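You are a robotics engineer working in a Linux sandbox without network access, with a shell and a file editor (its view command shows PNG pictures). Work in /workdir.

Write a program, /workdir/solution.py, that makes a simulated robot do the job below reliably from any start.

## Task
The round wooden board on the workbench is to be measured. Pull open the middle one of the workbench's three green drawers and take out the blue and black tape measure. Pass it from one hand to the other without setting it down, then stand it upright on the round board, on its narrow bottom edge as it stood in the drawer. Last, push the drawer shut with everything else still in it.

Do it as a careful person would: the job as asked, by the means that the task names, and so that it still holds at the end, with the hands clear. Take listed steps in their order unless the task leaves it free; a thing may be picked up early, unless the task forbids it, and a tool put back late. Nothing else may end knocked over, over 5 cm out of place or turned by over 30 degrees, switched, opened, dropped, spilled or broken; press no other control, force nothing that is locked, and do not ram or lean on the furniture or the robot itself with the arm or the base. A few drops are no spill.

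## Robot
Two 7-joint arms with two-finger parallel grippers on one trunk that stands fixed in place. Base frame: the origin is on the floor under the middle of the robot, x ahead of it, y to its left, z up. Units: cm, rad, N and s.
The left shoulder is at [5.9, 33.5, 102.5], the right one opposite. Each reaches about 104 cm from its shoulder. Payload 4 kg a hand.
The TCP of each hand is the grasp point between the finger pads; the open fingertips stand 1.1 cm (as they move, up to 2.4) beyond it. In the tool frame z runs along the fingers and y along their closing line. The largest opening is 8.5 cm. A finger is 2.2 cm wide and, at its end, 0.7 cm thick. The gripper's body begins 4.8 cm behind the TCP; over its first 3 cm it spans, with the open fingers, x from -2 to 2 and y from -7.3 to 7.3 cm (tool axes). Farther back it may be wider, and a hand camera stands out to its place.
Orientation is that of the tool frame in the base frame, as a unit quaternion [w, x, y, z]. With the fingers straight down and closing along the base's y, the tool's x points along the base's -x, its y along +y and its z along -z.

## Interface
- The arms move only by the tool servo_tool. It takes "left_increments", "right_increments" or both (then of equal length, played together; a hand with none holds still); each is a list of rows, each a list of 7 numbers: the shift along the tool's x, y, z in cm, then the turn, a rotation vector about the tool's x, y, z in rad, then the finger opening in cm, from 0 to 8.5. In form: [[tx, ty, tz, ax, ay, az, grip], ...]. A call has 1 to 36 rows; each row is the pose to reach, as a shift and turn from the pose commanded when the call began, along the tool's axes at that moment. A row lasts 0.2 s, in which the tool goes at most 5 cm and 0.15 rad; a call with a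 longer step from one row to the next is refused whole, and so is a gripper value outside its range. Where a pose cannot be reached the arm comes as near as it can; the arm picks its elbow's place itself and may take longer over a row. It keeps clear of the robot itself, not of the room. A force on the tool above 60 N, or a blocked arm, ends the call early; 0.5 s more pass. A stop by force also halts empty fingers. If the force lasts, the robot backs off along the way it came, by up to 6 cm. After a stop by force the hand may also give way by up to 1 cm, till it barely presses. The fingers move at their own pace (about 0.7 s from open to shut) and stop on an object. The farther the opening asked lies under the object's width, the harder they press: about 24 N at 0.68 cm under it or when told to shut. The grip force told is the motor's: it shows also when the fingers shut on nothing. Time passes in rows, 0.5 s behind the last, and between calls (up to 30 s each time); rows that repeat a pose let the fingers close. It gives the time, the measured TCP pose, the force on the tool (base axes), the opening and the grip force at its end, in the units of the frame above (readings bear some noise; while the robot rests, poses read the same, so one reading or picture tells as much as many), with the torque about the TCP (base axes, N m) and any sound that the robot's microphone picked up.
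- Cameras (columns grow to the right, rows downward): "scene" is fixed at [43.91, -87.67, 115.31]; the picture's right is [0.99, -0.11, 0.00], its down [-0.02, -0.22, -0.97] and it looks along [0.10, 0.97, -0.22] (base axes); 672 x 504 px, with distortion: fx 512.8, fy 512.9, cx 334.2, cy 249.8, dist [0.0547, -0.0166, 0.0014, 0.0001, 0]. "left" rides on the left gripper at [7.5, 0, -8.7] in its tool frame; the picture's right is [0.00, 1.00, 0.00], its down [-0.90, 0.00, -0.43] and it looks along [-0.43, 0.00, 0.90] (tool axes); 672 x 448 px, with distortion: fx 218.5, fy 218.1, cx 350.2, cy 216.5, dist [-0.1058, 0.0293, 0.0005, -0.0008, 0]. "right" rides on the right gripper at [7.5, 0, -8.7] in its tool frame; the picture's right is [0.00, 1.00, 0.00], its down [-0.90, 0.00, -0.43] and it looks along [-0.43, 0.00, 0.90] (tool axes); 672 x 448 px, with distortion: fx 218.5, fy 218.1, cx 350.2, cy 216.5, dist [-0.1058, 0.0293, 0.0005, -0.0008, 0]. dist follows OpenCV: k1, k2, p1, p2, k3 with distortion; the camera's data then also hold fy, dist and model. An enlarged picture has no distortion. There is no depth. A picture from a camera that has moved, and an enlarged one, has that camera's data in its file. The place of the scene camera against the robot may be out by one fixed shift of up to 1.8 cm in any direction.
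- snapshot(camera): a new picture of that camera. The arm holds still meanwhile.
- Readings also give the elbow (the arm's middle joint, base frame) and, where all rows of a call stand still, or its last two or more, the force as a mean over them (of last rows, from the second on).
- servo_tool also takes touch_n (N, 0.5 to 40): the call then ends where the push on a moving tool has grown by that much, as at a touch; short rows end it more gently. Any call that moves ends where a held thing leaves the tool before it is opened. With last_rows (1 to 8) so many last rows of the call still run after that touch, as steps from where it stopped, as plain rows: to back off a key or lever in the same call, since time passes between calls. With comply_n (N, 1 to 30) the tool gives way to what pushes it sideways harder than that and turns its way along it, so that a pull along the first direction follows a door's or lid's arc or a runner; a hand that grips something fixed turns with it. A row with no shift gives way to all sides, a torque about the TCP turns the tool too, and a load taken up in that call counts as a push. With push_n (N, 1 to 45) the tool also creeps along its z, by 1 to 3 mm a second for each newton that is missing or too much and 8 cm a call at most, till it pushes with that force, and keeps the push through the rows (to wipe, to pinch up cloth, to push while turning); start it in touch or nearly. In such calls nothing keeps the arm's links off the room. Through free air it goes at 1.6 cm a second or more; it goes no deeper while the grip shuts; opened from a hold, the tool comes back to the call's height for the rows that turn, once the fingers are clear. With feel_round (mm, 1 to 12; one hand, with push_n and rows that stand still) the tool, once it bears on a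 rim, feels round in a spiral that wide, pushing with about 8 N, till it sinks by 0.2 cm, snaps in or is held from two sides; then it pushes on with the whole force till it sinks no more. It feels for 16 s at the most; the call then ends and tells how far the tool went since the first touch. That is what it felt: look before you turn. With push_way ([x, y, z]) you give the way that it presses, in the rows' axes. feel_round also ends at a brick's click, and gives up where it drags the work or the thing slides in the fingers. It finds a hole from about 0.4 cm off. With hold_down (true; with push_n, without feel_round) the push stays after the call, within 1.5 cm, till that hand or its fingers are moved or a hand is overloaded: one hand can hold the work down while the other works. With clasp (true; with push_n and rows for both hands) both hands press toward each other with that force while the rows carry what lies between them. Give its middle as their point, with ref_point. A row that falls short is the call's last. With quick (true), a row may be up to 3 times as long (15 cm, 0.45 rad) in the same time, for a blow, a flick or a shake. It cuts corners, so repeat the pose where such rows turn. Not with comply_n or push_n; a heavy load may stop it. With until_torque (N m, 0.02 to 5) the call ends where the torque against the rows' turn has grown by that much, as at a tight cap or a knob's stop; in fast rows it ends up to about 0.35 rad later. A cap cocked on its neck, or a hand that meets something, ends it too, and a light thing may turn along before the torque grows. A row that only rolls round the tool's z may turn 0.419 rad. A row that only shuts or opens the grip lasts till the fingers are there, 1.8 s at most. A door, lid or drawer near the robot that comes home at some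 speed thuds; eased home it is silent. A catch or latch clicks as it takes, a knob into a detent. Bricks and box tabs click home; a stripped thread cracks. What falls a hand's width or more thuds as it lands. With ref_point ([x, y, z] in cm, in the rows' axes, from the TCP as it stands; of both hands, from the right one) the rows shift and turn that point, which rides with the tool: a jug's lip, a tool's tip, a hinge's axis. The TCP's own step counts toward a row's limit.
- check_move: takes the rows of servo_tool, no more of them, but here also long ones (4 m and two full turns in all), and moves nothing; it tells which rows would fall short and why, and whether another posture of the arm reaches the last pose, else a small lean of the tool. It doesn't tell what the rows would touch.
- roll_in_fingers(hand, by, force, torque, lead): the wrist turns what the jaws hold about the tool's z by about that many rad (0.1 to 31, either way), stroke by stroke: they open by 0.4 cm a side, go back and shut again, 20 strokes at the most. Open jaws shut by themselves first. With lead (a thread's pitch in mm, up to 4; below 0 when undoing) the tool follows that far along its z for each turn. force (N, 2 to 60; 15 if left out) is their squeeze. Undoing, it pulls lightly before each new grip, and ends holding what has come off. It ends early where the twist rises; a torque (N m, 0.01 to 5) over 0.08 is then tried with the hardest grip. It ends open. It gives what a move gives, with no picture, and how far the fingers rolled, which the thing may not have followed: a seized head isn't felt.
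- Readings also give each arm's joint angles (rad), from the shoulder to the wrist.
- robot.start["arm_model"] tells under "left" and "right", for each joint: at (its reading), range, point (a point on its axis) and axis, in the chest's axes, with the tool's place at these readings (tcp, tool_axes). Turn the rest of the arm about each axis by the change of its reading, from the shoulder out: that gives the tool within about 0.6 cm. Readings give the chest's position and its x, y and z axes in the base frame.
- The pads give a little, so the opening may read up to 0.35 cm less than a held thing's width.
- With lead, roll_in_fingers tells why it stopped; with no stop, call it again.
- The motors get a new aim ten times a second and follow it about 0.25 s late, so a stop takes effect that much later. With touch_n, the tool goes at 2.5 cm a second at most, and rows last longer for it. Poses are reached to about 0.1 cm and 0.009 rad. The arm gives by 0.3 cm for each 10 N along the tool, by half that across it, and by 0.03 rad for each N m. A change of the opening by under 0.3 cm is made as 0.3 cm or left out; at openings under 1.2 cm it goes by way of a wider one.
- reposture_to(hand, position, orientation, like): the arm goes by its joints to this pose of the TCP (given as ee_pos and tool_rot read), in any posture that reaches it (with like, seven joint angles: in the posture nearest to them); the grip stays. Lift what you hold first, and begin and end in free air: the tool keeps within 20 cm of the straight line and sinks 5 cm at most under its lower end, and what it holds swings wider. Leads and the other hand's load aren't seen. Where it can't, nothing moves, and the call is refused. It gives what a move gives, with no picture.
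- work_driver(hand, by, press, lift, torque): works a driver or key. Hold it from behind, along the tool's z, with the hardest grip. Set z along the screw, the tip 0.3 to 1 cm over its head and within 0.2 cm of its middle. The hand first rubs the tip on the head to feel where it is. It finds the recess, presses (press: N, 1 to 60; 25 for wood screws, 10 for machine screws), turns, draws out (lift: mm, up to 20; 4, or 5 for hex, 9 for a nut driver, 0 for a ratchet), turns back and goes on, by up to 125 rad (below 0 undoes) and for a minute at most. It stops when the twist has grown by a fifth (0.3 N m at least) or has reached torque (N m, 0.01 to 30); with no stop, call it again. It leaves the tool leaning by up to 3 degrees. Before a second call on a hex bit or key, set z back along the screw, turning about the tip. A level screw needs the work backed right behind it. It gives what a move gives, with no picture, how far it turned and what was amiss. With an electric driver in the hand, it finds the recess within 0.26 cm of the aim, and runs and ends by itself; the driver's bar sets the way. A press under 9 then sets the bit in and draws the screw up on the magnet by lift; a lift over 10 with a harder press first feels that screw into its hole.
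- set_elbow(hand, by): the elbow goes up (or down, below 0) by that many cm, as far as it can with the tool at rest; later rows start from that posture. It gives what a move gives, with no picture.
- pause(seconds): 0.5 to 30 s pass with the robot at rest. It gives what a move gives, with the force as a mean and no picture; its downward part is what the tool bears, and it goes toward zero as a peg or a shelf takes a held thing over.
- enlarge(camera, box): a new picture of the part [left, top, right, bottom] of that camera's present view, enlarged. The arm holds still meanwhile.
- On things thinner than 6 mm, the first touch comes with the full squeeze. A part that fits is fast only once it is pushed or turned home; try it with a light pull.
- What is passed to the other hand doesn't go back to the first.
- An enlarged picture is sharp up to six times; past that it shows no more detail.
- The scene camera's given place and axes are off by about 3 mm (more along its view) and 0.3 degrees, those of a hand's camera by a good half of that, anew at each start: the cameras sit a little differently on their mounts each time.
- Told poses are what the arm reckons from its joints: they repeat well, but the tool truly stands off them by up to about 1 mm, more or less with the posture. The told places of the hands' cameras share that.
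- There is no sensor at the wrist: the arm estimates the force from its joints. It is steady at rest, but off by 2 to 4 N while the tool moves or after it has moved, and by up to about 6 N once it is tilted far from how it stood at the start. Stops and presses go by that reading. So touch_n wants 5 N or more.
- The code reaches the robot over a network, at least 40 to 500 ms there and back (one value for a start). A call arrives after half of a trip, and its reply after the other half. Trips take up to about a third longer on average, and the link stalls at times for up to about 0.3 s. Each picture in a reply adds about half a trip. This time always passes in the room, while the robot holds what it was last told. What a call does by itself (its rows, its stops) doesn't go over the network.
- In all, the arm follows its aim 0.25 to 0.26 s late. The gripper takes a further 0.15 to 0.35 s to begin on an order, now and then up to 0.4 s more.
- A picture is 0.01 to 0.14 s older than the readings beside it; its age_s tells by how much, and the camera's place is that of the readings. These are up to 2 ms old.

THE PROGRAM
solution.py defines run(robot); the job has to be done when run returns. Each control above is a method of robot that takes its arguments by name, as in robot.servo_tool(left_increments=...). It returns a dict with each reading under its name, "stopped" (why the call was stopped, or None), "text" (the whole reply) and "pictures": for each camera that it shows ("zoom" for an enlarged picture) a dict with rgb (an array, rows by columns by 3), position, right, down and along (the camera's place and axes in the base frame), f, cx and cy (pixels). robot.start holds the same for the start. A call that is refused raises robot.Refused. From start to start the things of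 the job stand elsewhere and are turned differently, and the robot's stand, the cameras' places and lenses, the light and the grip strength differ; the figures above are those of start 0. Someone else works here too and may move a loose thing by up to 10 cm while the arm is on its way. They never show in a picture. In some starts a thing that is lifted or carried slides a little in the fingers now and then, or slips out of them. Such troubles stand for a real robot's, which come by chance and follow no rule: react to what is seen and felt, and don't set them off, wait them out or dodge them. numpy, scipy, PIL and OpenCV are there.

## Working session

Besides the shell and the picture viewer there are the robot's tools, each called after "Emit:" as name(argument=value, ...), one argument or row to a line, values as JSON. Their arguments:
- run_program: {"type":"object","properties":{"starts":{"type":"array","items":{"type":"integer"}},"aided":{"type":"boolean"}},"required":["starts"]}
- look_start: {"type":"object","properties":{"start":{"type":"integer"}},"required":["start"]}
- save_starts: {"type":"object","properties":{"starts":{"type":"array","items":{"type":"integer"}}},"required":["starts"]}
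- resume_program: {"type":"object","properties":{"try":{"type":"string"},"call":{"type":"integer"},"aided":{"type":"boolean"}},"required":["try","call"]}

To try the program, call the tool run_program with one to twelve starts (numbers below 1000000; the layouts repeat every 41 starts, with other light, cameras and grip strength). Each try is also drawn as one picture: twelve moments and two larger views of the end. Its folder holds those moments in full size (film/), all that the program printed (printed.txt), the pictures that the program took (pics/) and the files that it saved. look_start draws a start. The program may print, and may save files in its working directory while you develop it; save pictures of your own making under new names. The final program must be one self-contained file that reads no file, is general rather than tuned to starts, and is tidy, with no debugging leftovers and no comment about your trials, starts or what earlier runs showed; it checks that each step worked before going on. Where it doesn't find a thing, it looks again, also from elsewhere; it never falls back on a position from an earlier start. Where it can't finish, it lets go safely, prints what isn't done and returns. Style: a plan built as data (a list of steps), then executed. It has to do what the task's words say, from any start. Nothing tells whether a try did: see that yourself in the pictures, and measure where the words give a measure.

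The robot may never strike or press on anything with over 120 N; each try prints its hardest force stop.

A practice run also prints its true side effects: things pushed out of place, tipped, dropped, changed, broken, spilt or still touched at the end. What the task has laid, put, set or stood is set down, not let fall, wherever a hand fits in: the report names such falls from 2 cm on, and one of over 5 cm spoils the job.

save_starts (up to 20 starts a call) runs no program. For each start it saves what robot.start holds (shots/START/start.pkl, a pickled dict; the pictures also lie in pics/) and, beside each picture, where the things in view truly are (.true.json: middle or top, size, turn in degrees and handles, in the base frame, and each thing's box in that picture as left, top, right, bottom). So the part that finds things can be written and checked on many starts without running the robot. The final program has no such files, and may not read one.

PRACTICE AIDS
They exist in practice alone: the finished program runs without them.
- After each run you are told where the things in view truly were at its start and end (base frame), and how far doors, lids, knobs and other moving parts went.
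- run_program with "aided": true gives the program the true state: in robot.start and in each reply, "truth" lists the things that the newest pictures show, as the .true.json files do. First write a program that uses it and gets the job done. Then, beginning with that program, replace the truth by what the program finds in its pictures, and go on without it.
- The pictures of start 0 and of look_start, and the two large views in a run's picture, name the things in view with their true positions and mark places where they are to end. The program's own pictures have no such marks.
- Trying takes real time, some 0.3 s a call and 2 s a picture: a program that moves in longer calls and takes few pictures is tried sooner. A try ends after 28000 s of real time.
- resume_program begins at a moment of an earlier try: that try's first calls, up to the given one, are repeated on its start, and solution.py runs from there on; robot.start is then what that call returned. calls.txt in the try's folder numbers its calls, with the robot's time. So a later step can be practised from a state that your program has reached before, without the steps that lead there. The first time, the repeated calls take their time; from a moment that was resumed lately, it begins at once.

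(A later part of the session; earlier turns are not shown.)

```bash
cd /workdir; sed -n 1,330p dev/e_job.py
```

```text
# ---------------------------------------------------------------- grips on the tape measure

Grasp = namedtuple("Grasp", "flaw hover entry opening width")

PAD = level_grid(np.linspace(-1, 1, 7), np.linspace(-1.3, FINGERTIP - 0.1, 12), 0).reshape(-1, 3)[:, [0, 2, 1]]
CARRY_HEIGHT = BOARD_TOP + TAPE_FOOT + 2.6
HOVER = 8
GIVING_TILTS, STANDING_TILTS = (0, 15, 30), (0, -30, -60)


def is_upright(tape):
    return tape[2, 2] > 0.9


def face_grip(x, z, tilt):
    """A grip on the two faces in the tape frame: from above, tilted toward +x, with the camera on that side."""
    return pose((x, 0, z)) @ turn(Y, tilt) @ aimed((0, 0, 0), -Z, X)


def squaring(grip):
    """The turn of the tape frame about its z that brings the camera of a gripping hand to the +x side."""
    return turn(Z, -heading_of(grip[:3, 0]))


def squared(grip):
    return squaring(grip) @ grip


def centred(hold):
    """How the tape measure sits in the tool frame once the closing fingers have set it straight between them."""
    axis = hold[:3, np.abs(hold[1, :3]).argmax()]
    straighten = Rotation.from_rotvec(np.cross(axis, Y * np.sign(axis[1]))).as_matrix()
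    return pose(hold[:3, 3] * (1, 0, 1), straighten @ hold[:3, :3])


def pad_cover(grip):
    """The share of a finger pad that lies on the reel."""
    return ramp(np.linalg.norm(carry(grip, PAD)[:, [0, 2]], axis=1), REEL_RADIUS + 0.5, REEL_RADIUS - 0.3).mean()


def hand_points(opening):
    return np.vstack([fingers(round(opening, 1)).points, PALM.points])


def headroom(points, obstacles, margin):
    """How far points have to rise to be over all the boxes beside and below them."""
    rise = 0.0
    for frame, boxes in obstacles:
        x, y, z = carry(inv(frame), points).T
        for low, high in boxes:
            over = (x > low[0] - margin) & (x < high[0] + margin) & (y > low[1] - margin) & (y < high[1] + margin)
            rise = max(rise, high[2] + margin - z[over].min(initial=np.inf))
    return rise


def face_grasp(tape, about, tilt, lean, obstacles):
    """The best grasp on the faces of a standing tape measure for a hand that comes straight down; None if there is none."""
    spots = [(0.5, 2.6), (1.1, 2.6)] if tilt >= 0 else [carry(turn(Y, tilt), 1.8 * Z)[::2]]
    gap_pairs = [(0.8, 0.8), (0.5, 0.5)] if lean else product((0.9, 0.5, 0.3, 0.1), repeat=2)
    grasps = []
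    for (x, z), gaps, margin in product(spots, gap_pairs, (0.5, 0.25, 0.05)):
        opening = TAPE_WIDTH + sum(gaps)
        entry = tape @ turn(Z, about) @ pose((0, (gaps[0] - gaps[1]) / 2, 2)) @ turn(X, lean) @ face_grip(x, z - 2, tilt)
        rise = headroom(carry(entry, hand_points(opening)), obstacles, margin)
        cover = pad_cover(face_grip(x, z + rise, tilt))
        tightness = sum(0.15 / (room + 0.1) for room in (*gaps, margin)) + 0.5 * abs(gaps[0] - gaps[1]) + abs(lean) / 4
        if cover > 0.1:
            flaw = 8 * ramp(cover, 0.5, 0) ** 2 + tightness + 0.6 * (0.5 - x) * (tilt >= 0)
            grasps.append(Grasp(flaw, raised(entry, rise + HOVER), raised(entry, rise), opening, TAPE_WIDTH))
    return min(grasps, key=lambda grasp: grasp.flaw, default=None)


def edge_grasp(tape, tilt, obstacles):
    """A grasp on the front and the back of a lying tape measure, which leaves its bottom edge free; or None."""
    up = np.sign(tape[2, 1])
    entry = tape @ pose((0.12, 0.6 * up, -1.0)) @ turn(X, up * tilt) @ aimed((0, 0, 0), -up * Y, Z)
    rise = headroom(carry(entry, hand_points(WIDE_OPEN)), obstacles, 0.2)
    grasp = Grasp(rise + abs(tilt - 25) / 20, raised(entry, rise + HOVER), raised(entry, rise), WIDE_OPEN, TAPE_LENGTH)
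    return grasp if rise < 1.6 else None


def sliding_grasps(tape, shift, obstacles):
    """Grasps on the front and the back of a standing tape measure, by which it can be slid along on its support."""
    points = hand_points(WIDE_OPEN)[::2]
    for about, tilt, aside, z in product((90, -90), (0, -4, 4, -8, 8, -13, 13, -20, 20), (0, -0.6, 0.6), (1.5, 2.0)):
        entry = tape @ pose((0.12, aside, 0)) @ turn(Y, tilt) @ turn(Z, about) @ face_grip(0, z, 0)
        swept = carry(np.array([backed(T, back) for T in (entry, shift @ entry) for back in range(0, 13, 2)]), points)
        room = min(box_distance(carry(inv(frame), swept), boxes).min() for frame, boxes in obstacles)
        if room > 0.15:
            yield Grasp(0.5 / room + abs(tilt) / 15 + abs(aside) + z, backed(entry, 12), entry, WIDE_OPEN, TAPE_LENGTH - 0.2)


def side_grip(held_by):
    """The second hand's grip in the tape frame: from -x, clear of the first hand and of the board to come; or None."""
    first, second = fingers(TAPE_WIDTH + 1.6), hand_points(6.0)[::2]
    spots = product(np.arange(-4.2, -1.1, 0.3), np.arange(-1.5, 0.7, 0.3), (54, 60, 66, 72))
    grips = sorted((face_grip(x, z, -tilt) for x, z, tilt in spots), key=lambda grip: grip[2, 2] - pad_cover(grip))
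    for room, grip in product((0.6, 0.25), grips):
        points = carry(grip, second)
        if pad_cover(grip) > room / 2 + 0.05 and points[:, 2].min() > room - TAPE_FOOT:
            points = carry(inv(held_by), np.vstack([points, carry(grip, fingers(TAPE_WIDTH).points)]))
            if first.distance(points).min() > room and PALM.distance(points).min() > 2 * room:
                return grip
    return None


# ---------------------------------------------------------------- the job

class Job:
    """What is known of the room, and the steps that change it. A step that failed can be called again."""

    def __init__(self, robot):
        self.body = Body(robot)
        self.first_views = [self.body.view(robot.start["pictures"][camera], camera) for camera in (*HANDS, "scene")]
        self.bench = self.drawer = self.board = self.tape = None
        self.giver = self.taker = self.meeting = None
        self.hold = None  # the tape measure's pose in the tool frame of the hand that has it
        self.tries = dict.fromkeys(HANDS, 0)

    # ------------------------------------------------------------ knowing where things are

    def pulled(self):
        return -(inv(self.bench) @ self.drawer)[0, 3]

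    def put_drawer(self, frame):
        self.drawer = frame
        self.body.obstacles["drawer"] = (frame, [DRAWER_BULK])

    def drawer_middle(self):
        return carry(self.drawer, (20, 0, DRAWER_FLOOR + 3))

    def support(self, point):
        """The height of what lies under a point, or None."""
        x, y, _ = carry(inv(self.bench), point)
        if level_distance(point, self.board) < BOARD_RADIUS:
            return BOARD_TOP
        if x > BENCH_EDGE:
            return BENCH_TOP if abs(y) < BENCH_HALF else None
        return DRAWER_FLOOR if x > 4 - self.pulled() and abs(y) < 18 else None

    def holds(self, hand):
        """Whether a hand has the tape measure; shut fingers are given time to close."""
        return hand is not None and self.body.orders[hand] == 0 and self.body.grip(hand, 0) > TAPE_WIDTH - 0.6

    def look_at(self, hands, target, distance, aside=0):
        """Bring a hand's camera to bear on a point; gives that hand and its view."""
        options = []
        for hand, heading, pitch in product(hands, (0, -30, 30), (90, 70, 50)):
            tool = turn(Z, heading_of(self.bench[:3, 0]) + aside + heading) @ turn(Y, pitch) @ aimed((0, 0, 0), X, -Z)
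            tool[:3, 3] = target - carry(tool @ CAMERA, distance * Z)
            options.append(Option(hand, abs(heading) / 30 + (90 - pitch) / 15, [tool]))
        for hand in hands:
            self.body.rise(hand)
        hand = self.body.begin(options).hand
        if self.body.orders[hand] != WIDE_OPEN:
            self.body.grip(hand, WIDE_OPEN)
        return hand, self.body.look(hand)

    def see_drawer(self, view, span):
        frame = fit_marks([view], self.drawer, DRAWER_MARKS, span, 1)
        seen = marks_show([view], frame, DRAWER_MARKS) > 0.35
        if seen:
            self.put_drawer(frame)
        return seen

    def see_board(self, view, least_share, about=None):
        """Look for the board where it was, or anywhere about a point; enlarging helps where the wood is overexposed."""
        near = self.board if about is None else None
        board = sight_board(view, self.bench, least_share, near)
        if board is None:
            view = self.body.look_closer(view, near if about is None else about, 20)
            board = view and sight_board(view, self.bench, least_share, near)
        if board is not None:
            self.board = board
        return board is not None

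    def see_tape(self, view, expected=None):
        view.hide(carry(self.drawer, list(product(*zip(*box)))) for box in DRAWER_RIMS)
        self.tape = sight_tape(view, self.support, expected)
        return self.tape is not None

    def see_hold(self, hand, views):
        """Measure how the tape measure sits in a hand; gives how far that is from what was thought (cm, rad)."""
        before, self.hold = self.hold, fit_held(views, self.body.pose(hand), self.hold)
        return gap(before, self.hold)

    def find_bench(self):
        views = self.first_views
        for about in (0, 25, -50, None):
            bench = sight_bench(views)
            if bench is not None:
                bench = fit_marks(views[:2], bench, BENCH_MARKS, 1.5, 18)
                shown = [marks_show(views[:2], bench, rows) > 0.2 for rows in HANDLE_MARKS]
                if shown[0] and any(shown[1:]):
                    self.bench = bench
                    self.body.wood = {hand: bench_warmth(view, bench) for hand, view in zip(HANDS, views)}
                    self.body.obstacles["bench"] = (bench, BENCH + BENCH_CLUTTER + NEIGHBOURS)
                    return self.put_drawer(bench)
            if about is not None:
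                for hand in HANDS:
                    self.body.probe(hand, raised(self.body.pose(hand), 2) @ turn(Z, about) @ turn(Y, -6), FREE)
                views = [self.body.look(camera) for camera in (*HANDS, "scene")]
        raise Failed("the workbench with its three drawers is not to be seen")

    def find_board(self, hands=HANDS):
        looks = [(hands, (36, -12)), *product(zip(hands), ((25, -8), (40, 25), (40, -35)))]
        for lookers, (x, y) in looks:
            target = carry(self.bench, (x, y, BENCH_TOP))
            with suppress(Blocked):
                if self.see_board(self.look_at(lookers, target, 48)[1], 0.5, target):
                    return
        raise Failed("the round board is not to be seen")

    def find_tape(self, hands, near):
        """Look for the tape measure: near a point, then in the drawer from three sides, then over the bench."""
        places = [] if near is None or self.support(near) is None else [((*near[:2], self.support(near) + 3), 0)]
        places += [(self.drawer_middle(), aside) for aside in (0, 40, -40)]
        places += [(carry(self.bench, (x, y, BENCH_TOP)), 0) for x in (18, 38) for y in (0, -30, 30)]
        for place, aside in places:
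            with suppress(Blocked):
                view = self.look_at(hands, place, 33, aside)[1]
                self.see_board(view, 0.4)
                if self.see_tape(view, near):
                    return
        raise Failed("the tape measure is not to be seen")

    # ------------------------------------------------------------ the drawer

    def handle_grip(self, pulled, pitch, camera_side, slant):
        level = aimed((0, 0, 0), X, camera_side * Y)
        return backed(self.bench @ pose((-pulled, 0, HANDLE_HEIGHT)) @ turn(Y, pitch) @ level @ turn(Y, slant), 0.5)

    def off_handle(self, grip):
        """A pose in free air over the handle, farther back where the bench is near."""
        inward = (inv(self.bench) @ grip)[0, 3]
        return raised(pose(-np.interp(inward, (-20, 0), (0, 7)) * self.bench[:3, 0]) @ backed(grip, 4.5), 9)

    def sliding(self, first, middle, last):
        return [self.off_handle(first), backed(first, 4.5), first, middle, last, backed(last, 4.5), self.off_handle(last)]

    def handle_options(self, end, penalty=0.0):
        """Ways to move the drawer by its handle; the hand is pitched down less near the bench's overhanging top."""
        options = []
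        stops = (self.pulled(), np.clip(8, *sorted((self.pulled(), end))), end)
        for hand, pitch, side, slant in product(HANDS, (45, 58), (1, -1), (0, -18, 18)):
            grips = [self.handle_grip(stop, np.interp(stop, (8, 20), (35, pitch)), side, slant) for stop in stops]
            if box_distance(carry(np.array(grips), hand_points(3.4)), TRUNK).min() > 2.5:
                options.append(Option(hand, penalty + abs(slant) / 25, self.sliding(*grips), end))
        return options

    def panel_options(self, end, penalty=0.0):
        """Ways to move the open drawer by the top of its front, for where the handle is too near the trunk."""
        options = []
        for hand, y, side in product(HANDS, (0, -8, 8), (1, -1)):
            grips = [self.bench @ aimed((PANEL_MIDDLE - stop, y, PANEL_TOP + 0.4), -Z, side * Y)
                     for stop in np.linspace(self.pulled(), end, 3)]
            options.append(Option(hand, penalty + abs(y) / 16, self.sliding(*grips), end))
        return options

    def widest(self):
        """How far the drawer may come out and stay clear of the trunk."""
        return max(end for end in range(31) if box_distance(
            carry(self.bench @ pose((-end, 0, 0)), DRAWER_FRONT), TRUNK).min() > 1.5)

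    def slide_drawer(self, options):
        """Take hold of the drawer, draw or ease it to where the best option ends and let go; gives the hand."""
        body, start, inward = self.body, self.drawer, self.bench[:3, 0]
        hand, _, (_, before, first, middle, last, _, _), end = body.begin(options)
        body.orders[hand] = 3.4
        body.move(hand, before, CARRYING)
        gripped = body.probe(hand, first, 0.5, touch_n=10) < 0.8 and 0.5 < body.grip(hand, 0) < 2.2
        if gripped:
            for goal in (middle, last if end else pose(-1.2 * inward) @ last):
                if body.probe(hand, goal, 1.0) > 1.5:
                    break
            else:
                if not end:
                    body.probe(hand, pose(1.6 * inward) @ last, 0.065, touch_n=14)
            self.put_drawer(start @ pose(((body.pose(hand) - first)[:3, 3] @ inward, 0, 0)))
            gripped = body.opening(hand) > 0.5
        body.grip(hand, 3.2)
        released = body.pose(hand)
        body.probe(hand, backed(released, 4.5), CAREFUL)
        body.probe(hand, self.off_handle(released), FREE)
        if not gripped:
            span = 2 + abs(self.pulled() + (inv(self.bench) @ start)[0, 3])
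            self.put_drawer(fit_marks([body.look(hand)], self.drawer, HANDLE_MARKS[0], span, 1))
            raise Failed("the fingers missed or lost the drawer")
        return hand

    def look_into_drawer(self, hand):
        self.body.make_way(OTHER[hand], [self.drawer_middle()])
        for aside, span in ((0, 1.5), (30, 30), (-30, 30)):
            view = self.look_at([hand], self.drawer_middle(), 33, aside)[1]
            if self.see_drawer(view, span):
                break
        if self.pulled() < 19:
            raise Failed("the drawer is not open")
        self.see_tape(view)

    def open_drawer(self):
        options = []
        for end in range(self.widest(), 20, -1):
            if len(options) < 60:
                options += self.handle_options(end, (30 - end) / 3)
        self.look_into_drawer(self.slide_drawer(options))

    def open_wider(self):
        """Draw the drawer out farther if the tape measure is near or under the bench's top."""
        covered = self.tape is None or carry(inv(self.bench), self.tape[:3, 3])[0] > -7
        if covered and self.pulled() < self.widest() - 2:
            with suppress(Blocked):
                self.look_into_drawer(self.slide_drawer(self.panel_options(self.widest())))

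    def shut_drawer(self):
        for _ in range(2):
            self.slide_drawer(self.handle_options(0) + (self.panel_options(16, 4) if self.pulled() > 19 else []))
            if self.pulled() < 0.7:
                return
        raise Failed("the drawer is not shut")

    # ------------------------------------------------------------ picking up and setting down

    def standing_poses(self, hand, spot):
        """Poses for the tape measure upright on a spot, its +x turned away from this hand's shoulder."""
        outward = heading_of(spot - self.body.arms[hand].shoulder)
        return [flat(*spot[:2], outward + aside, spot[2] + TAPE_FOOT) for aside in (0, -15, 15, -30, 30, -45, 45)]
```

```bash
cd /workdir; sed -n '331,$p' dev/e_job.py
```

```text
    def free_spot(self, near):
        """A place on the bare strip along the bench's front edge."""
        y = np.clip(carry(inv(self.bench), near)[1], -25, 45)
        spots = carry(self.bench, [(8, y + aside, BENCH_TOP) for aside in (0, 10, -10, 20, -20)])
        return next(spot for spot in spots if level_distance(spot, self.board) > BOARD_RADIUS + 7)

    def walls(self):
        return [(self.bench, BENCH[:1]), (self.drawer, DRAWER_RIMS)]

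    def lifting_grasps(self, tilts):
        if is_upright(self.tape):
            obstacles = [*self.walls(), (self.drawer, [DRAWER_CONTENTS])]
            found = [face_grasp(self.tape, *style, obstacles) for style in product((0, 180), tilts, (0, -5, 5, -10, 10))]
        else:
            found = [edge_grasp(self.tape, tilt, self.walls()) for tilt in (10, 18, 25, 35)]
        return [grasp for grasp in found if grasp]

    def grip_tape(self, hand, find_grasps, ways_on):
        """Close a hand on the tape measure, after a last look at it from close by.

        ways_on(grasp, lifted) gives the options that may follow a grasp. Gives the grasp, a pose in free air over it
        and the detail of the chosen option.
        """
        body, expected, options = self.body, self.tape, []
        grasps = sorted(find_grasps(), key=lambda grasp: grasp.flaw + body.comfort(hand, grasp.hover))
        for grasp, back in product(grasps[:6], (0, 25)):
            rise = max(CARRY_HEIGHT - expected[2, 3] - (grasp.hover - grasp.entry)[2, 3], 1)
            lifted = body.leaned_back(hand, raised(grasp.hover, rise), back)
            options += [Option(hand, cost + grasp.flaw + back / 25, [lifted, grasp.hover, grasp.entry, *poses], detail)
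                        for cost, poses, detail in ways_on(grasp, lifted)]
        _, _, (lifted, hover, planned, *_), detail = body.begin(options)
        body.orders[hand] = WIDE_OPEN
        body.move(hand, hover)
        seen = self.see_tape(body.look(hand), expected[:3, 3])
        grasps = [grasp for grasp in (find_grasps() if seen else []) if np.all(gap(grasp.entry, planned) < (2.5, 0.35))]
        if not grasps or is_upright(self.tape) != is_upright(expected):
            body.move(hand, lifted)
            raise Moved("the tape measure is not where it was seen")
        grasp = min(grasps, key=lambda grasp: grasp.flaw + 8 * gap(grasp.entry, planned)[1])
        body.orders[hand] = grasp.opening
        body.move(hand, grasp.hover, CAREFUL)
        body.move(hand, pose((grasp.hover + grasp.entry)[:3, 3] / 2, grasp.entry[:3, :3]), CAREFUL)
        tape, self.tape = self.tape, None
        if body.probe(hand, grasp.entry, 0.3, touch_n=8) > 0.5 or abs(body.grip(hand, 0) - grasp.width) > 0.6:
            body.grip(hand, grasp.opening)
            body.move(hand, grasp.hover, CAREFUL)
            body.move(hand, lifted)
            raise Failed("the fingers missed the tape measure")
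        self.hold = centred(inv(grasp.entry) @ tape)
        return grasp, lifted, detail

    def pick_up(self, hand, goals, tilts=()):
        """Lift the tape measure with a grip that suits one of the (cost, pose) goals; gives that goal's pose."""
        def ways_on(grasp, lifted):
            grip = squared(inv(centred(inv(grasp.entry) @ self.tape)))
            return [(cost, [grasp.hover, lifted, goal @ grip, backed(goal @ grip, 9)], goal) for cost, goal in goals]

        grasp, lifted, goal = self.grip_tape(hand, lambda: self.lifting_grasps(tilts), ways_on)
        self.carry(hand, grasp.hover, CAREFUL)
        self.carry(hand, lifted)
        return goal

    def make_room(self, hand):
        """Slide the standing tape measure off the drawer's walls where a finger has no room; tells whether it did."""
        body = self.body
        x, y, z = carry(inv(self.drawer), self.tape[:3, 3])
        way = np.clip((x, y), (10, -11), (np.inf, 11)) - (x, y)
        flaw = min((grasp.flaw for grasp in self.lifting_grasps(GIVING_TILTS)), default=np.inf)
        if z > PANEL_TOP or np.linalg.norm(way) < 0.8 or flaw + self.tries[hand] < 3:
            return False
        shift = pose(self.drawer[:3, :2] @ way)
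        try:
            grasp, lifted, _ = self.grip_tape(hand, lambda: sliding_grasps(self.tape, shift, self.walls()),
                                              lambda grasp, _: [(0, [shift @ grasp.entry, shift @ grasp.hover], None)])
        except Blocked:
            return False
        body.probe(hand, shift @ grasp.entry, 0.2, touch_n=12)
        self.tape = body.pose(hand) @ self.hold
        body.grip(hand, WIDE_OPEN)
        body.move(hand, backed(body.pose(hand), 12), CAREFUL)
        self.see_tape(body.look(hand), self.tape[:3, 3])
        body.move(hand, lifted)
        return True

    def carry(self, hand, goal, pace=CARRYING):
        """Move a hand that has the tape measure, and make sure that it keeps it."""
        for _ in range(3):
            arrived = self.body.probe(hand, goal, pace) < 1.2 and not self.body.readings["stopped"]
            if not (arrived and self.body.opening(hand) > TAPE_WIDTH - 0.6 or self.holds(hand)):
                raise Failed(f"the tape measure slipped from the {hand} hand")
            if arrived:
                return
        raise Failed(f"the {hand} hand did not get through with the tape measure")

    def bring(self, hand, spot, short_by=0):
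        """Carry the tape measure upright to just over a spot, or that far short of it; gives its pose on the spot."""
        grip = squared(inv(self.hold))
        options = [Option(hand, 0, [stand @ pose((-short_by, 0, 4)) @ grip, stand @ grip], stand)
                   for stand in self.standing_poses(hand, spot)]
        option = self.body.choose(options, straight=True)[0].option
        self.carry(hand, option.poses[0])
        return option.detail

    def set_down(self, hand, stand):
        """Lower the tape measure till it is borne, let go, draw back and look at it."""
        body = self.body
        down = stand @ squared(inv(self.hold))
        self.carry(hand, raised(down, 2), CAREFUL)
        left = body.probe(hand, raised(down, -1.5), 0.12, touch_n=6)
        if not self.holds(hand) or not 0.2 < left < 3:
            body.probe(hand, raised(down, 4), CAREFUL)
            raise Failed("the tape measure did not come to rest where it should")
        body.grip(hand, min(body.opening(hand) + 2.8, WIDE_OPEN))
        body.probe(hand, backed(body.pose(hand), 6), CAREFUL)
        body.orders[hand] = WIDE_OPEN
        body.probe(hand, raised(backed(body.pose(hand), 6), 6), FREE)
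        view = body.look(hand)
        self.see_board(view, 0.4)
        if not self.see_tape(view, stand[:3, 3]):
            self.find_tape([hand], stand[:3, 3])

    # ------------------------------------------------------------ the tape measure's way to the board

    def meetings(self):
        """The best poses of the tape measure for the pass, low over the bench, each with its cost for the taker."""
        body, side = self.body, 1 if self.giver == "left" else -1
        give, take = face_grip(1, 2.6, 10), face_grip(-2.1, -0.6, -66)
        places = []
        for y, heading, lean in product(range(-48, 49, 12), (15, 40, 65, 90), (0, 22, 44)):
            point = carry(self.bench, (10, y, CARRY_HEIGHT))
            place = pose(point) @ turn(Z, side * heading) @ turn(X, -side * lean)
            cost = body.comfort(self.giver, place @ give) + lean / 60 + (90 - heading) / 60
            if np.isfinite(cost):
                cost += (level_distance(point, self.tape[:3, 3]) + level_distance(point, self.board)) / 50
                places.append((cost + body.comfort(self.taker, place @ take), place))
        places = sorted(places, key=lambda each: each[0])[:12]
        options = [Option(self.taker, cost, [backed(place @ take, 13), place @ take, raised(stand, 2.6) @ take], index)
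                   for index, (cost, place) in enumerate(places) for stand in self.standing_poses(self.taker, self.board)[1:3]]
        costs = {route.option.detail: route.cost for route in body.routes(self.taker, options, with_other=False)[::-1]}
        return sorted(((cost, places[index][1]) for index, cost in costs.items()), key=lambda each: each[0])[:6]

    def choose_giver(self):
        """The hand that is near the tape measure while the other one reaches the board, unless it has been blocked."""
        shoulders = {hand: arm.shoulder for hand, arm in self.body.arms.items()}
        return min(HANDS, key=lambda hand: self.tries[hand] + max(
            level_distance(self.tape[:3, 3], shoulders[hand]) / 72, level_distance(self.board, shoulders[OTHER[hand]]) / 97))

    def last_place(self, hand):
        """Where the tape measure was last had or seen."""
        return None if hand is None or self.hold is None else self.body.pose(hand)[:3, 3]

    def put_aside(self, hand):
        """Stand what a hand has on the bare bench."""
        place = self.body.pose(hand)[:3, 3]
        self.body.make_way(OTHER[hand], [place])
        self.set_down(hand, self.bring(hand, self.free_spot(place)))

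    def take_tape(self):
        body, trouble = self.body, Failed("the tape measure could not be gripped")
        for _ in range(5):
            if self.holds(self.giver):
                if body.opening(self.giver) < TAPE_WIDTH + 1:
                    rise = max(0, CARRY_HEIGHT - (body.pose(self.giver) @ self.hold)[2, 3])
                    return self.carry(self.giver, raised(body.pose(self.giver), rise))
                self.put_aside(self.giver)
            if self.tape is None:
                if self.giver:
                    body.make_way(self.taker, [body.pose(self.giver)[:3, 3]])
                self.find_tape([self.giver] if self.giver else HANDS, self.last_place(self.giver))
            self.giver = self.choose_giver()
            self.taker = OTHER[self.giver]
            body.make_way(self.taker, [self.tape[:3, 3], carry(self.bench, (10, 0, 0))])
            try:
                if not is_upright(self.tape):
                    stands = self.standing_poses(self.giver, self.free_spot(self.tape[:3, 3]))
                    self.pick_up(self.giver, [(0, raised(stand, 4)) for stand in stands])
                elif not self.make_room(self.giver):
                    self.meeting = self.pick_up(self.giver, self.meetings(), GIVING_TILTS)
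                    return
            except Blocked as blocked:
                self.tries[self.giver] += 1
                trouble = blocked
            except Moved:
                continue
        raise trouble

    def pass_tape(self):
        body = self.body
        if not self.holds(self.taker):
            if not self.holds(self.giver):
                self.take_tape()
            self.meet()
        body.grip(self.giver, TAPE_WIDTH + 1.6)
        passed = body.opening(self.taker) > TAPE_WIDTH - 0.6
        body.probe(self.giver, backed(body.pose(self.giver), 9), CARRYING)
        if not passed:
            raise Failed("the second hand did not keep the tape measure")

    def second_grip(self):
        """The taker's grip on the tape measure as the giver has it; without room for one the giver starts afresh."""
        grip = side_grip(squared(inv(self.hold)))
        if grip is None:
            self.put_aside(self.giver)
            raise Failed("there was no room for the second hand on the tape measure")
        return grip

    def meet(self):
        """Hold the tape measure out and close the second hand on it."""
        body, giver, taker = self.body, self.giver, self.taker
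        self.carry(giver, self.meeting @ squared(inv(self.hold)))
        grip = self.second_grip()
        body.orders[taker] = WIDE_OPEN
        body.begin([Option(taker, 0, [backed(self.meeting @ grip, 13), self.meeting @ grip,
                                      stand @ pose((-12, 0, 4)) @ grip, stand @ grip])
                    for stand in self.standing_poses(taker, self.board)])
        for _ in range(2):
            if np.all(self.see_hold(giver, [body.look(taker), body.look(giver)]) < (0.8, 0.15)):
                break
            self.carry(giver, self.meeting @ squared(inv(self.hold)), CAREFUL)
        if not self.holds(giver):
            raise Failed(f"the tape measure slipped from the {giver} hand")
        tape = body.pose(giver) @ self.hold
        take = tape @ inv(squaring(inv(self.hold))) @ self.second_grip()
        body.orders[taker] = 6.0
        body.move(taker, backed(take, 6), CARRYING)
        if body.probe(taker, take, 0.4, touch_n=8) > 0.6 or abs(body.grip(taker, 0) - TAPE_WIDTH) > 0.5:
            body.grip(taker, 6.0)
            body.probe(taker, backed(take, 13), CARRYING)
            raise Failed("the second hand missed the tape measure")
        self.hold = inv(body.pose(taker)) @ tape

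    def on_board(self):
        return is_upright(self.tape) and level_distance(self.tape[:3, 3], self.board) < BOARD_RADIUS - 4

    def stand_tape(self):
        body, hand = self.body, self.taker
        body.make_way(self.giver, [self.board, body.pose(hand)[:3, 3]])
        for _ in range(4):
            if self.holds(hand):
                self.set_down(hand, self.aim_at_board())
            if self.tape is None:
                self.find_tape([hand], self.last_place(hand))
            if self.on_board():
                return
            with suppress(Moved):
                self.pick_up(hand, [(0, raised(stand, 4)) for stand in self.standing_poses(hand, self.board)], STANDING_TILTS)
        raise Failed("the tape measure does not stand on the board")

    def aim_at_board(self):
        """Bring the tape measure over the middle of the board as it lies now; gives the pose that it is to stand in."""
        body, hand = self.body, self.taker
        for short_by in (12, 18, 12, None):
            if short_by is None:
                self.find_board([self.giver])
                body.make_way(self.giver, [self.board, body.pose(hand)[:3, 3]])
            else:
                self.bring(hand, self.board, short_by)
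                if not self.see_board(body.look(hand), 0.15):
                    continue
            stand = self.bring(hand, self.board)
            view = body.look(hand)
            if self.see_board(view, 0.04) and level_distance(self.board, stand[:3, 3]) < 2.5 or short_by is None:
                self.see_hold(hand, [view])
                return stand

    def clear_hands(self):
        for hand in HANDS:
            self.body.make_way(hand, [self.board, self.drawer[:3, 3]])

    def let_go(self):
        """Put down whatever is still held."""
        for hand in HANDS:
            if self.holds(hand):
                if self.holds(OTHER[hand]):
                    self.body.grip(hand, TAPE_WIDTH + 1.6)
                    self.body.probe(hand, backed(self.body.pose(hand), 9), CARRYING)
                else:
                    self.put_aside(hand)


PLAN = [
    ("find the workbench", Job.find_bench),
    ("find the round board", Job.find_board),
    ("pull the middle drawer open", Job.open_drawer),
    ("open it as far as is needed", Job.open_wider),
    ("take the tape measure out", Job.take_tape),
    ("pass it to the other hand", Job.pass_tape),
    ("stand it on the round board", Job.stand_tape),
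    ("move the hands away", Job.clear_hands),
    ("push the drawer shut", Job.shut_drawer),
    ("clear the hands", Job.clear_hands),
]
ATTEMPTS = 6


def run(robot):
    job = Job(robot)
    for number, (name, step) in enumerate(PLAN):
        job.body.least_margin = MARGIN
        for _ in range(ATTEMPTS):
            try:
                step(job)
                break
            except (Failed, robot.Refused) as trouble:
                print(f"{name}: {trouble}")
                if isinstance(trouble, Blocked):
                    job.body.least_margin /= 3
        else:
            with suppress(Failed, robot.Refused):
                job.let_go()
            print("Not done:", "; ".join(name for name, _ in PLAN[number:]))
            return
    print("Done.")
```

```bash
cd /workdir; cat dev/b_shapes.py dev/c_vision.py
```

```text
# ---------------------------------------------------------------- shapes of the furniture, the hands and the tape measure

BENCH_TOP, BENCH_EDGE, BENCH_HALF = 85.0, 0.7, 65.0
HANDLE_HEIGHT, HANDLE_SPACING = 72.5, 37.2
DRAWER_FLOOR, DRAWER_RIM, PANEL_TOP, PANEL_MIDDLE = 68.6, 77.3, 80.0, 4.3
BOARD_RADIUS, BOARD_TOP = 9.9, 87.0
BENCH = [((BENCH_EDGE, -BENCH_HALF, 81), (70, BENCH_HALF, BENCH_TOP)), ((3.4, -58, 0), (70, 58, 81))]
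DRAWER_RIMS = [((3.4, -18.5, 75.5), (5.2, 18.5, PANEL_TOP)), ((5.2, -17.1, 75.5), (6.2, 17.1, DRAWER_RIM)),
               ((5.2, 15.9, 75.5), (38, 17.1, DRAWER_RIM)), ((5.2, -17.1, 75.5), (38, -15.9, DRAWER_RIM))]
DRAWER_FRONT = np.vstack([np.linspace((3.4, -18.5, 70), (3.4, 18.5, 70), 20), [(0, -5.5, 70), (0, 5.5, 70)]])
DRAWER_BULK = ((-0.6, -18.5, 66), (38, 18.5, PANEL_TOP))
DRAWER_CONTENTS = ((6.2, -15.9, DRAWER_FLOOR), (38, 15.9, 72.0))
BENCH_CLUTTER = [((18, -BENCH_HALF, BENCH_TOP), (70, -33, 94)), ((24, 10, BENCH_TOP), (70, BENCH_HALF, 93)),
                 ((9, -33, BENCH_TOP), (52, 10, BOARD_TOP)), ((52, -BENCH_HALF, BENCH_TOP), (70, BENCH_HALF, 102))]
NEIGHBOURS = [((-90, 69, 0), (70, 130, 121)), ((-130, -170, 0), (70, -112, 190))]
TRUNK = [((-16, -45, 0), (16, 45, 74)), ((-9, -3, 74), (-3, 3, 175)),
         ((1.4, 29, 74), (10.4, 38, 98)), ((1.4, -38, 74), (10.4, -29, 98))]

CAMERA = aimed((7.5, 0, -8.7), (-0.431, 0, 0.902), Y)
FINGERTIP = 2.3
TAPE_WIDTH, TAPE_LENGTH, TAPE_FOOT, REEL_RADIUS = 3.2, 7.15, 3.4, 2.7
TAPE_OUTLINE = [(-3.1, -3.4), (3.4, -3.4), (3.7, -3.1), (3.7, -0.8), (3.4, 0.8), (2.95, 2.0), (2.1, 2.8), (1.2, 3.2),
                (0, 3.3), (-1.1, 3.1), (-2.15, 2.5), (-2.95, 1.6), (-3.35, 0.3), (-3.45, -0.9), (-3.45, -3.0)]


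def prism(outline, axis, low, high):
    """The corners of a convex outline drawn out along one axis."""
    return np.vstack([np.insert(np.array(outline, float), axis, end, axis=1) for end in (low, high)])


def rectangle(left, right, bottom, top):
    return [(left, bottom), (right, bottom), (right, top), (left, top)]


def circle(radius, corners):
    angles = np.arange(corners) * 2 * np.pi / corners
    return radius * np.column_stack([np.cos(angles), np.sin(angles)])


class Solid:
    """A body made of prisms, with points along all their edges."""

    def __init__(self, parts):
        self.parts = parts
        self.planes = [np.unique(ConvexHull(part).equations.round(5), axis=0) for part in parts]
        edges = []
        for part in parts:
            near, far = np.split(part, 2)
            edges += [*zip(near, far), *zip(near, np.roll(near, 1, 0)), *zip(far, np.roll(far, 1, 0))]
        self.points = np.vstack([np.linspace(a, b, int(np.linalg.norm(b - a) / 0.45) + 1, endpoint=False)
                                 for a, b in edges])

    def distance(self, points):
        return np.min([(points @ planes[:, :3].T + planes[:, 3]).max(-1) for planes in self.planes], axis=0)


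@lru_cache(maxsize=None)
def fingers(opening):
    """The two fingers with their links, in the tool frame."""
    y = opening / 2
    z = np.sqrt(5.75 ** 2 - (y - 0.57) ** 2) - 4.4
    knuckle = (6.2 + 0.17 * y, -6.9 - 0.45 * y)
    parts = [prism([(y, z + 1.05), (y + 0.65, z + 1.05), (y + 1.1, z + 0.3), (y + 1.1, z - 2.7), (y, z - 2.7)], 0, -1.15, 1.15),
             prism([(y, z - 2.7), (y + 1.15, z - 2.7), (y + 2.95, z - 3.7), (y + 3.2, z - 4.5), (y, z - 4.5)], 0, -1.55, 1.55),
             prism([(y, z - 4.5), (y + 3.2, z - 4.5), knuckle, (knuckle[0] - 0.4, -9.5), (0.8, -9.5), (0.8, -7.5)], 0, -1.95, 1.95)]
    return Solid(parts + [part * (1, -1, 1) for part in parts])


PALM = Solid([prism([(-2.2, -4.8), (2.2, -4.8), (4.0, -8), (3.7, -10.2), (-3.7, -10.2), (-4.0, -8)], 0, -1.5, 1.5),
              prism(circle(3.9, 10), 2, -22, -10.2),
              prism(rectangle(-5.3, -3.1, -12.1, -8.3), 1, -1.7, 1.7),
              prism([(6.35, -9.4), (8.7, -8.4), (9.75, -10.6), (7.6, -11.6), (3.5, -12.8), (3.5, -11.4)], 1, -1.3, 1.3),
              prism(rectangle(3.3, 7.8, -16.6, -13.8), 1, -4.5, 4.5)])

CASE = prism(TAPE_OUTLINE, 1, -1.4, 1.4)
REELS = {side: prism(circle(REEL_RADIUS, 20), 1, 1.4 * side, 1.55 * side) for side in (-1, 1)}
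BADGES = {-1: prism(rectangle(-2.0, 2.0, -1.2, 1.15), 1, -1.55, -1.56), 1: prism(rectangle(-1.1, 1.1, -2.1, 2.3), 1, 1.6, 1.65)}
BUTTON = prism([(1.45, 3.1), (1.6, 3.4), (2.05, 3.35), (2.9, 2.5), (2.85, 2.15)], 1, -0.65, 0.65)


# ---------------------------------------------------------------- seeing

class View:
    """A picture with its camera, the warmth that wood has for that camera, and the mask of what is not hidden."""

    def __init__(self, picture, camera, wood):
        self.rgb, self.camera, self.wood = picture["rgb"].astype(np.float32), camera, wood
        self.place = np.array(picture["position"], float)
        self.axes = np.array([picture["right"], picture["down"], picture["along"]], float)
        self.focal = np.array([picture["f"], picture.get("fy", picture["f"])], float)
        self.centre = np.array([picture["cx"], picture["cy"]], float)
        self.lens = np.array(picture.get("dist", np.zeros(5)), float)
        self.clear = np.ones(self.rgb.shape[:2], np.float32)

    def hide(self, bodies):
        """Leave out what lies behind convex bodies, each given by its corners."""
        hidden = np.zeros_like(self.clear)
        for corners in bodies:
            pixels = self.pixels(corners)
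            pixels = pixels[np.isfinite(pixels[:, 0])]
            if len(pixels) > 2:
                fill(hidden, pixels, 1)
        self.clear *= 1 - cv2.dilate(hidden, np.ones((5, 5), np.uint8))
        return self

    def pixels(self, points):
        local = (points - self.place) @ self.axes.T
        ahead = local[..., 2] > 0.3 * np.linalg.norm(local, axis=-1)
        x, y = np.moveaxis(local[..., :2] / np.where(ahead, local[..., 2], np.nan)[..., None], -1, 0)
        k1, k2, p1, p2, k3 = self.lens
        r = x * x + y * y
        radial = 1 + r * (k1 + r * (k2 + r * k3))
        bent = np.stack([x * radial + 2 * p1 * x * y + p2 * (r + 2 * x * x),
                         y * radial + 2 * p2 * x * y + p1 * (r + 2 * y * y)], -1)
        return bent * self.focal + self.centre

    def at_height(self, pixel, height):
        """Where the ray through a pixel meets a level plane."""
        matrix = np.array([[self.focal[0], 0, self.centre[0]], [0, self.focal[1], self.centre[1]], [0, 0, 1]])
        straight = cv2.undistortPoints(np.array([[pixel]], float), matrix, self.lens)[0, 0]
        ray = np.append(straight, 1) @ self.axes
        return self.place + ray * (height - self.place[2]) / min(ray[2], -1e-3)

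    def sample(self, layer, points):
        """The values of an image layer at points in space; nan where they are out of sight."""
        where = np.nan_to_num(np.moveaxis(self.pixels(points), -1, 0)[::-1], nan=-9)
        return np.where(map_coordinates(self.clear, where, order=1) > 0.99, map_coordinates(layer, where, order=1), np.nan)

    def smooth(self, sigma):
        return np.moveaxis(cv2.GaussianBlur(self.rgb, (0, 0), sigma), -1, 0)

    def warmth(self):
        red, _, blue = self.smooth(0.7)
        return np.log((red + 6) / (blue + 6))

    def tones(self):
        """Warmth (0 for wood, about -0.4 for grey, lower for blue) and lightness (1 for lit wood) of each pixel."""
        warmth, light = self.warmth(), self.smooth(0.7).sum(0)
        wood = np.percentile(warmth[light >= np.percentile(light, 75)], 65)
        if self.wood is not None:
            wood = np.clip(wood, self.wood - 0.02, self.wood + 0.12)
        return warmth - wood, light / np.percentile(light, 90)


def fill(image, pixels, value):
    hull = cv2.convexHull(np.round(np.clip(pixels, -2000, 3000) * 16).astype(np.int32))
    cv2.fillConvexPoly(image, hull, value, cv2.LINE_8, 4)


def ramp(values, low, high):
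    return np.clip((values - low) / (high - low), 0, 1)


def climb(score, steps, evaluations=250):
    """The offsets from zero that give the best score, and that score."""
    steps = np.array(steps, float)
    best = np.zeros(len(steps))
    for size in (1.0, 0.4):
        found = minimize(lambda x: -score(x * steps), best, method="Nelder-Mead",
                         options={"initial_simplex": best + size * np.eye(len(steps) + 1, len(steps), -1),
                                  "maxfev": evaluations // 2, "xatol": 0.02, "fatol": np.inf})
        best = found.x
    return best * steps, -found.fun


def level_grid(xs, ys, height):
    return np.stack(np.broadcast_arrays(xs[:, None], ys[None, :], height), -1).astype(float)


def sight_bench(views):
    """A rough bench frame from the outline of its bright wooden top, or None."""
    cells = np.arange(-150.0, 151.0)
    votes = []
    for view in views:
        red, green, blue = view.smooth(1.5)
        warmth = view.sample((red + green) / 2 - blue, level_grid(cells, cells, BENCH_TOP))
        near = np.linalg.norm(level_grid(cells, cells, BENCH_TOP) - view.place, axis=-1) < 4 * (view.place[2] - BENCH_TOP)
        wood = np.percentile(((red + green) / 2 - blue)[view.clear > 0], 95)
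        votes.append(np.where(near, np.nan_to_num(2 * ramp(warmth, 0.45 * wood, 0.7 * wood) - 1), 0))
    seen = np.clip(np.sum(votes, 0), -1, 1).astype(np.float32)
    half, deep, rim = int(BENCH_HALF), 18, 12
    outline = -np.ones((rim + deep, 2 * (half + rim)), np.float32)
    outline[rim:, rim:-rim] = 1
    best, frame = 0.25 * outline.size, None
    for heading in np.arange(-100, 101, 1.5):
        turned = cv2.warpAffine(seen, cv2.getRotationMatrix2D((150, 150), -heading, 1), seen.shape)
        match = cv2.matchTemplate(turned[155:], outline, cv2.TM_CCORR)
        row, column = np.unravel_index(match.argmax(), match.shape)
        if match[row, column] > best:
            best = match[row, column]
            frame = turn(Z, heading) @ pose((row + 4.5 + rim - BENCH_EDGE, column - 150.5 + rim + half, 0))
    return frame


def bench_warmth(view, bench):
    """The warmth of the bench top in a picture; None if too little of it shows."""
    values = view.sample(view.warmth(), carry(bench, level_grid(np.arange(3, 30), np.arange(-60, 60), BENCH_TOP)))
    return np.nanmedian(values) if np.isfinite(values).sum() > 200 else None


def marks(start, end, bright_side=(0, 0, 0)):
    """Points along an edge with its bright side, or along a bright bar: rows of point, direction and bright side."""
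    points = np.linspace(start, end, int(np.clip(np.linalg.norm(np.subtract(end, start)) * 2, 5, 50)))
    return np.stack(np.broadcast_arrays(points, unit(np.subtract(end, start)), np.array(bright_side, float)), 1)


def handle_marks(y):
    return np.vstack([marks((0, y - 4.5, HANDLE_HEIGHT), (0, y + 4.5, HANDLE_HEIGHT))]
                     + [marks((0.8, y + end, HANDLE_HEIGHT), (3, y + end, HANDLE_HEIGHT))[k:k + 1].repeat(2, 0)
                        for end in (-5.4, 5.4) for k in range(5)])


HANDLE_MARKS = [handle_marks(y) for y in (0, -HANDLE_SPACING, HANDLE_SPACING)]
BENCH_MARKS = np.vstack([marks((BENCH_EDGE, -55, BENCH_TOP), (BENCH_EDGE, 55, BENCH_TOP), X), *HANDLE_MARKS])
DRAWER_MARKS = np.vstack([HANDLE_MARKS[0], marks((3.4, -17, PANEL_TOP), (3.4, 17, PANEL_TOP), X),
                          marks((6, 17.1, DRAWER_RIM), (19, 17.1, DRAWER_RIM), -Y),
                          marks((6, -17.1, DRAWER_RIM), (19, -17.1, DRAWER_RIM), Y)])


def contrast(view, light, frame, rows, width):
    """How well the marks, placed by a frame, stand out in a picture: 0 to 1 for each, nan where unseen."""
    points = carry(frame, rows[:, 0])
    along, bright = rows[:, 1] @ frame[:3, :3].T, rows[:, 2] @ frame[:3, :3].T
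    across = unit(np.cross(along, points - view.place))
    bar = ~bright.any(1)
    across *= np.where(bar, 0.7 + width, width * np.sign((across * bright).sum(1)))[:, None]
    middle, ahead, behind = view.sample(light, np.stack([points, points + across, points - across]))
    return np.tanh(np.where(bar, middle - np.maximum(ahead, behind), ahead - behind))


def log_light(view, sigma):
    return np.log(view.smooth(sigma).mean(0) + 8)


def fit_marks(views, frame, rows, span_x, span_y):
    """The frame near the given one that lays the marks best onto the pictures."""
    def score(lights, width, trial):
        return sum(np.nansum(contrast(view, light, trial, rows, width)) for view, light in zip(views, lights))

    lights = [log_light(view, 1.5) for view in views]
    shifts = product(np.arange(-span_x, span_x + 0.1, 0.5), np.arange(-span_y, span_y + 0.1, 0.5))
    frame = max((frame @ flat(x, y, 0) for x, y in shifts), key=lambda trial: score(lights, 0.7, trial))
    for sigma, width, step in ((1.5, 0.7, 0.7), (0.8, 0.25, 0.2)):
        lights = [log_light(view, sigma) for view in views]
        frame = frame @ flat(*climb(lambda d: score(lights, width, frame @ flat(*d)), [step] * 3, 160)[0])
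    return frame


def marks_show(views, frame, rows):
    """The mean contrast of the marks in the view that shows them best; 0 if none shows most of them."""
    values = [contrast(view, log_light(view, 0.8), frame, rows, 0.4) for view in views]
    return max([np.nanmean(v) for v in values if np.isfinite(v).mean() > 0.6], default=0.0)


def sight_board(view, bench, least_share, near=None):
    """The middle of the round board's top, found as a disc that is redder than the bench round it, or None."""
    cell = 0.4
    grid = carry(bench, level_grid(np.arange(-6, 72, cell), np.arange(-BENCH_HALF, BENCH_HALF, cell), BOARD_TOP))
    red, green, _ = view.smooth(0.8)
    warmth, light = view.tones()
    redness = view.sample(np.log((red + 6) / (green + 6)) - 0.25 * warmth, grid)
    wooden = view.sample(ramp(warmth, -0.3, -0.15) * ramp(light, 0.35, 0.5), grid) > 0.9
    glaring = view.sample(red, grid) > 248
    if (wooden & ~glaring).sum() < 2000:
        return None
    redness -= np.median(redness[wooden & ~glaring])
    wooden &= redness < 0.2
    reach = int(13 / cell)
    radius = cell * np.hypot(*np.mgrid[-reach:reach + 1, -reach:reach + 1])
    zones = (radius < BOARD_RADIUS, (radius > BOARD_RADIUS) & (radius < 12.5))

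    def shares(layer):
        return [cv2.filter2D(layer, -1, zone / zones[0].sum(), borderType=cv2.BORDER_CONSTANT) for zone in zones]

    best, middle = 0, None
    for level in (0.02, 0.035, 0.05, 0.07):
        known = wooden & (~glaring | (redness > level))
        inside_seen, around_seen = shares(known * 1.0)
        inside, around = shares(np.where(known, 2 * ramp(redness, 0.6 * level, 1.4 * level) - 1, 0))
        fits = (inside_seen > least_share) & (inside > 0.6 * inside_seen) & (around < -0.5 * around_seen)
        score = np.where(fits & (near is None or level_distance(grid, near) < 16), inside - 0.5 * around, 0)
        if score.max() > best:
            best, middle = score.max(), grid.reshape(-1, 3)[score.argmax()]
    return middle


def blueness(view):
    return ramp(view.tones()[0], -0.55, -0.8)


class TapeMatch:
    """Scores poses of the tape measure by drawing it into a picture and comparing the colours."""

    def __init__(self, view, near):
        self.view = view
        middle = np.nan_to_num(view.pixels(near), nan=-999)
        reach = 9 * view.focal[0] / ((near - view.place) @ view.axes[2])
        size = np.array(view.clear.shape[::-1])
        self.corner, end = (np.clip(middle + side * abs(reach), 0, size).astype(int) for side in (-1, 1))
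        self.window = np.s_[self.corner[1]:end[1], self.corner[0]:end[0]]
        self.scale = 200 / max(2 * abs(reach), 1)
        warmth, light = view.tones()
        is_blue = blueness(view)
        other = np.maximum(ramp(warmth, -0.28, -0.14) * ramp(light, 0.22, 0.36), ramp(light, 0.85, 1.0)) * (1 - is_blue)
        dark = 1 - is_blue - other
        gains = [dark - other - is_blue, 3 * is_blue - other, 1 - 2 * is_blue, is_blue, np.ones_like(dark)]
        self.empty = min(end - self.corner) < 8
        if not self.empty:
            self.case, self.blue, self.badge, self.is_blue, self.clear = (
                cv2.resize((gain * view.clear)[self.window], None, fx=self.scale, fy=self.scale,
                           interpolation=cv2.INTER_AREA if self.scale < 1 else cv2.INTER_LINEAR) for gain in gains)

    def draw(self, T):
        """An image of the tape measure at a pose: 1 for the case, 2 for blue parts, 3 for the label or the clip."""
        eye = carry(inv(T), self.view.place)
        side = 1 if eye[1] > 0 else -1
        parts = [(REELS[-side], 2), (CASE, 1)]
        parts.insert(2 if (eye - BUTTON.mean(0)) @ (0.65, 0, 0.76) > 0 else 0, (BUTTON, 2))
        parts += [(REELS[side], 2), (BADGES[side], 3)] if abs(eye[1]) > 1.55 else []
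        parts.insert(0, (REELS[side], 2))
        image = np.zeros(self.case.shape, np.uint8)
        pixels = self.view.pixels(carry(T, np.vstack([corners for corners, _ in parts])))
        pixels = np.nan_to_num((pixels - self.corner + 0.5) * self.scale - 0.5, nan=-99)
        for corners, kind in parts:
            fill(image, pixels[:len(corners)], kind)
            pixels = pixels[len(corners):]
        return image

    def score(self, T):
        if self.empty:
            return 0.0
        image = self.draw(T)
        return float(self.case[image == 1].sum() + self.blue[image == 2].sum() + 0.5 * self.badge[image == 3].sum())

    def agreement(self, T):
        """The share of the drawn case that looks like it, and the overlap of drawn and seen blue."""
        if self.empty:
            return 0.0, 0.0
        image = self.draw(T)
        near = cv2.dilate(image, np.ones((15, 15), np.uint8)) > 0
        case = (1 + self.case[image == 1].sum() / (self.clear[image == 1].sum() + 50)) / 2
        blue = 2 * self.is_blue[image == 2].sum() / (self.clear[image == 2].sum() + self.is_blue[near].sum() + 20)
        return float(case), float(blue)


def fit_resting(match, T):
    """Shift and turn a resting tape measure on its support till it fits the picture best; also gives the score."""
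    def moved(d):
        return pose(T[:3, 3] + (d[0], d[1], 0), turn(Z, d[2])[:3, :3] @ T[:3, :3])

    offsets, score = climb(lambda d: match.score(moved(d)), (0.5, 0.5, 8))
    return moved(offsets), score


def fit_held(views, tool, hold):
    """Slide and turn a held tape measure between the pads till it fits the pictures best; in the tool frame."""
    def moved(d):
        return pose(hold[:3, 3] + (d[0], 0, d[1]), turn(Y, d[2])[:3, :3] @ hold[:3, :3])

    def score(d):
        return sum(match.score(tool @ moved(d)) for match in matches) - 30 * np.sum(np.square(d / (1, 1, 10)))

    matches = [TapeMatch(view, (tool @ hold)[:3, 3]) for view in views]
    slides = np.arange(-2.0, 2.1, 0.5)
    rough = max(np.array(list(product(slides, slides, np.arange(-48, 49, 12)))), key=score)
    fitted = moved(rough + climb(lambda d: score(rough + d), (0.3, 0.3, 5))[0])
    return fitted if min(match.agreement(tool @ fitted)[0] for match in matches) > 0.75 else hold


RESTING = [(np.eye(4), TAPE_FOOT), (turn(X, 90), TAPE_WIDTH / 2), (turn(X, -90), TAPE_WIDTH / 2)]


def blue_spots(view, support):
    """The places of the bluest things in a picture, each at the height of what lies under it."""
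    blue = cv2.GaussianBlur(blueness(view) * view.clear, (0, 0), view.focal[0] / 25)
    for _ in range(6):
        row, column = np.unravel_index(blue.argmax(), blue.shape)
        if blue[row, column] < 0.015:
            return
        cv2.circle(blue, (int(column), int(row)), int(view.focal[0] / 5), 0, -1)
        for level in (DRAWER_FLOOR, BENCH_TOP, BOARD_TOP):
            point = view.at_height((column, row), level + 4)
            if support(point) == level:
                yield (*point[:2], level)


def sight_tape(view, support, expected=None):
    """The pose of the tape measure at rest, or None; support(point) gives the height of what lies under a point."""
    known = [] if expected is None or support(expected) is None else [(*expected[:2], support(expected))]
    shifts = list(product(np.linspace(-2.4, 2.4, 7), repeat=2))
    for x, y, level in (*known, *blue_spots(view, support)):
        match = TapeMatch(view, np.array([x, y, level + 4]))
        fits = []
        for attitude, height in RESTING:
            trials = [max((flat(x + dx, y + dy, heading, level + height) @ attitude for dx, dy in shifts), key=match.score)
                      for heading in range(0, 360, 20)]
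            fits += [fit_resting(match, T) for T in sorted(trials, key=match.score)[-5:]]
        T = max(fits, key=lambda fit: fit[1])[0]
        case, blue = match.agreement(T)
        if case > 0.74 and blue > 0.3:
            return T
    return None
```

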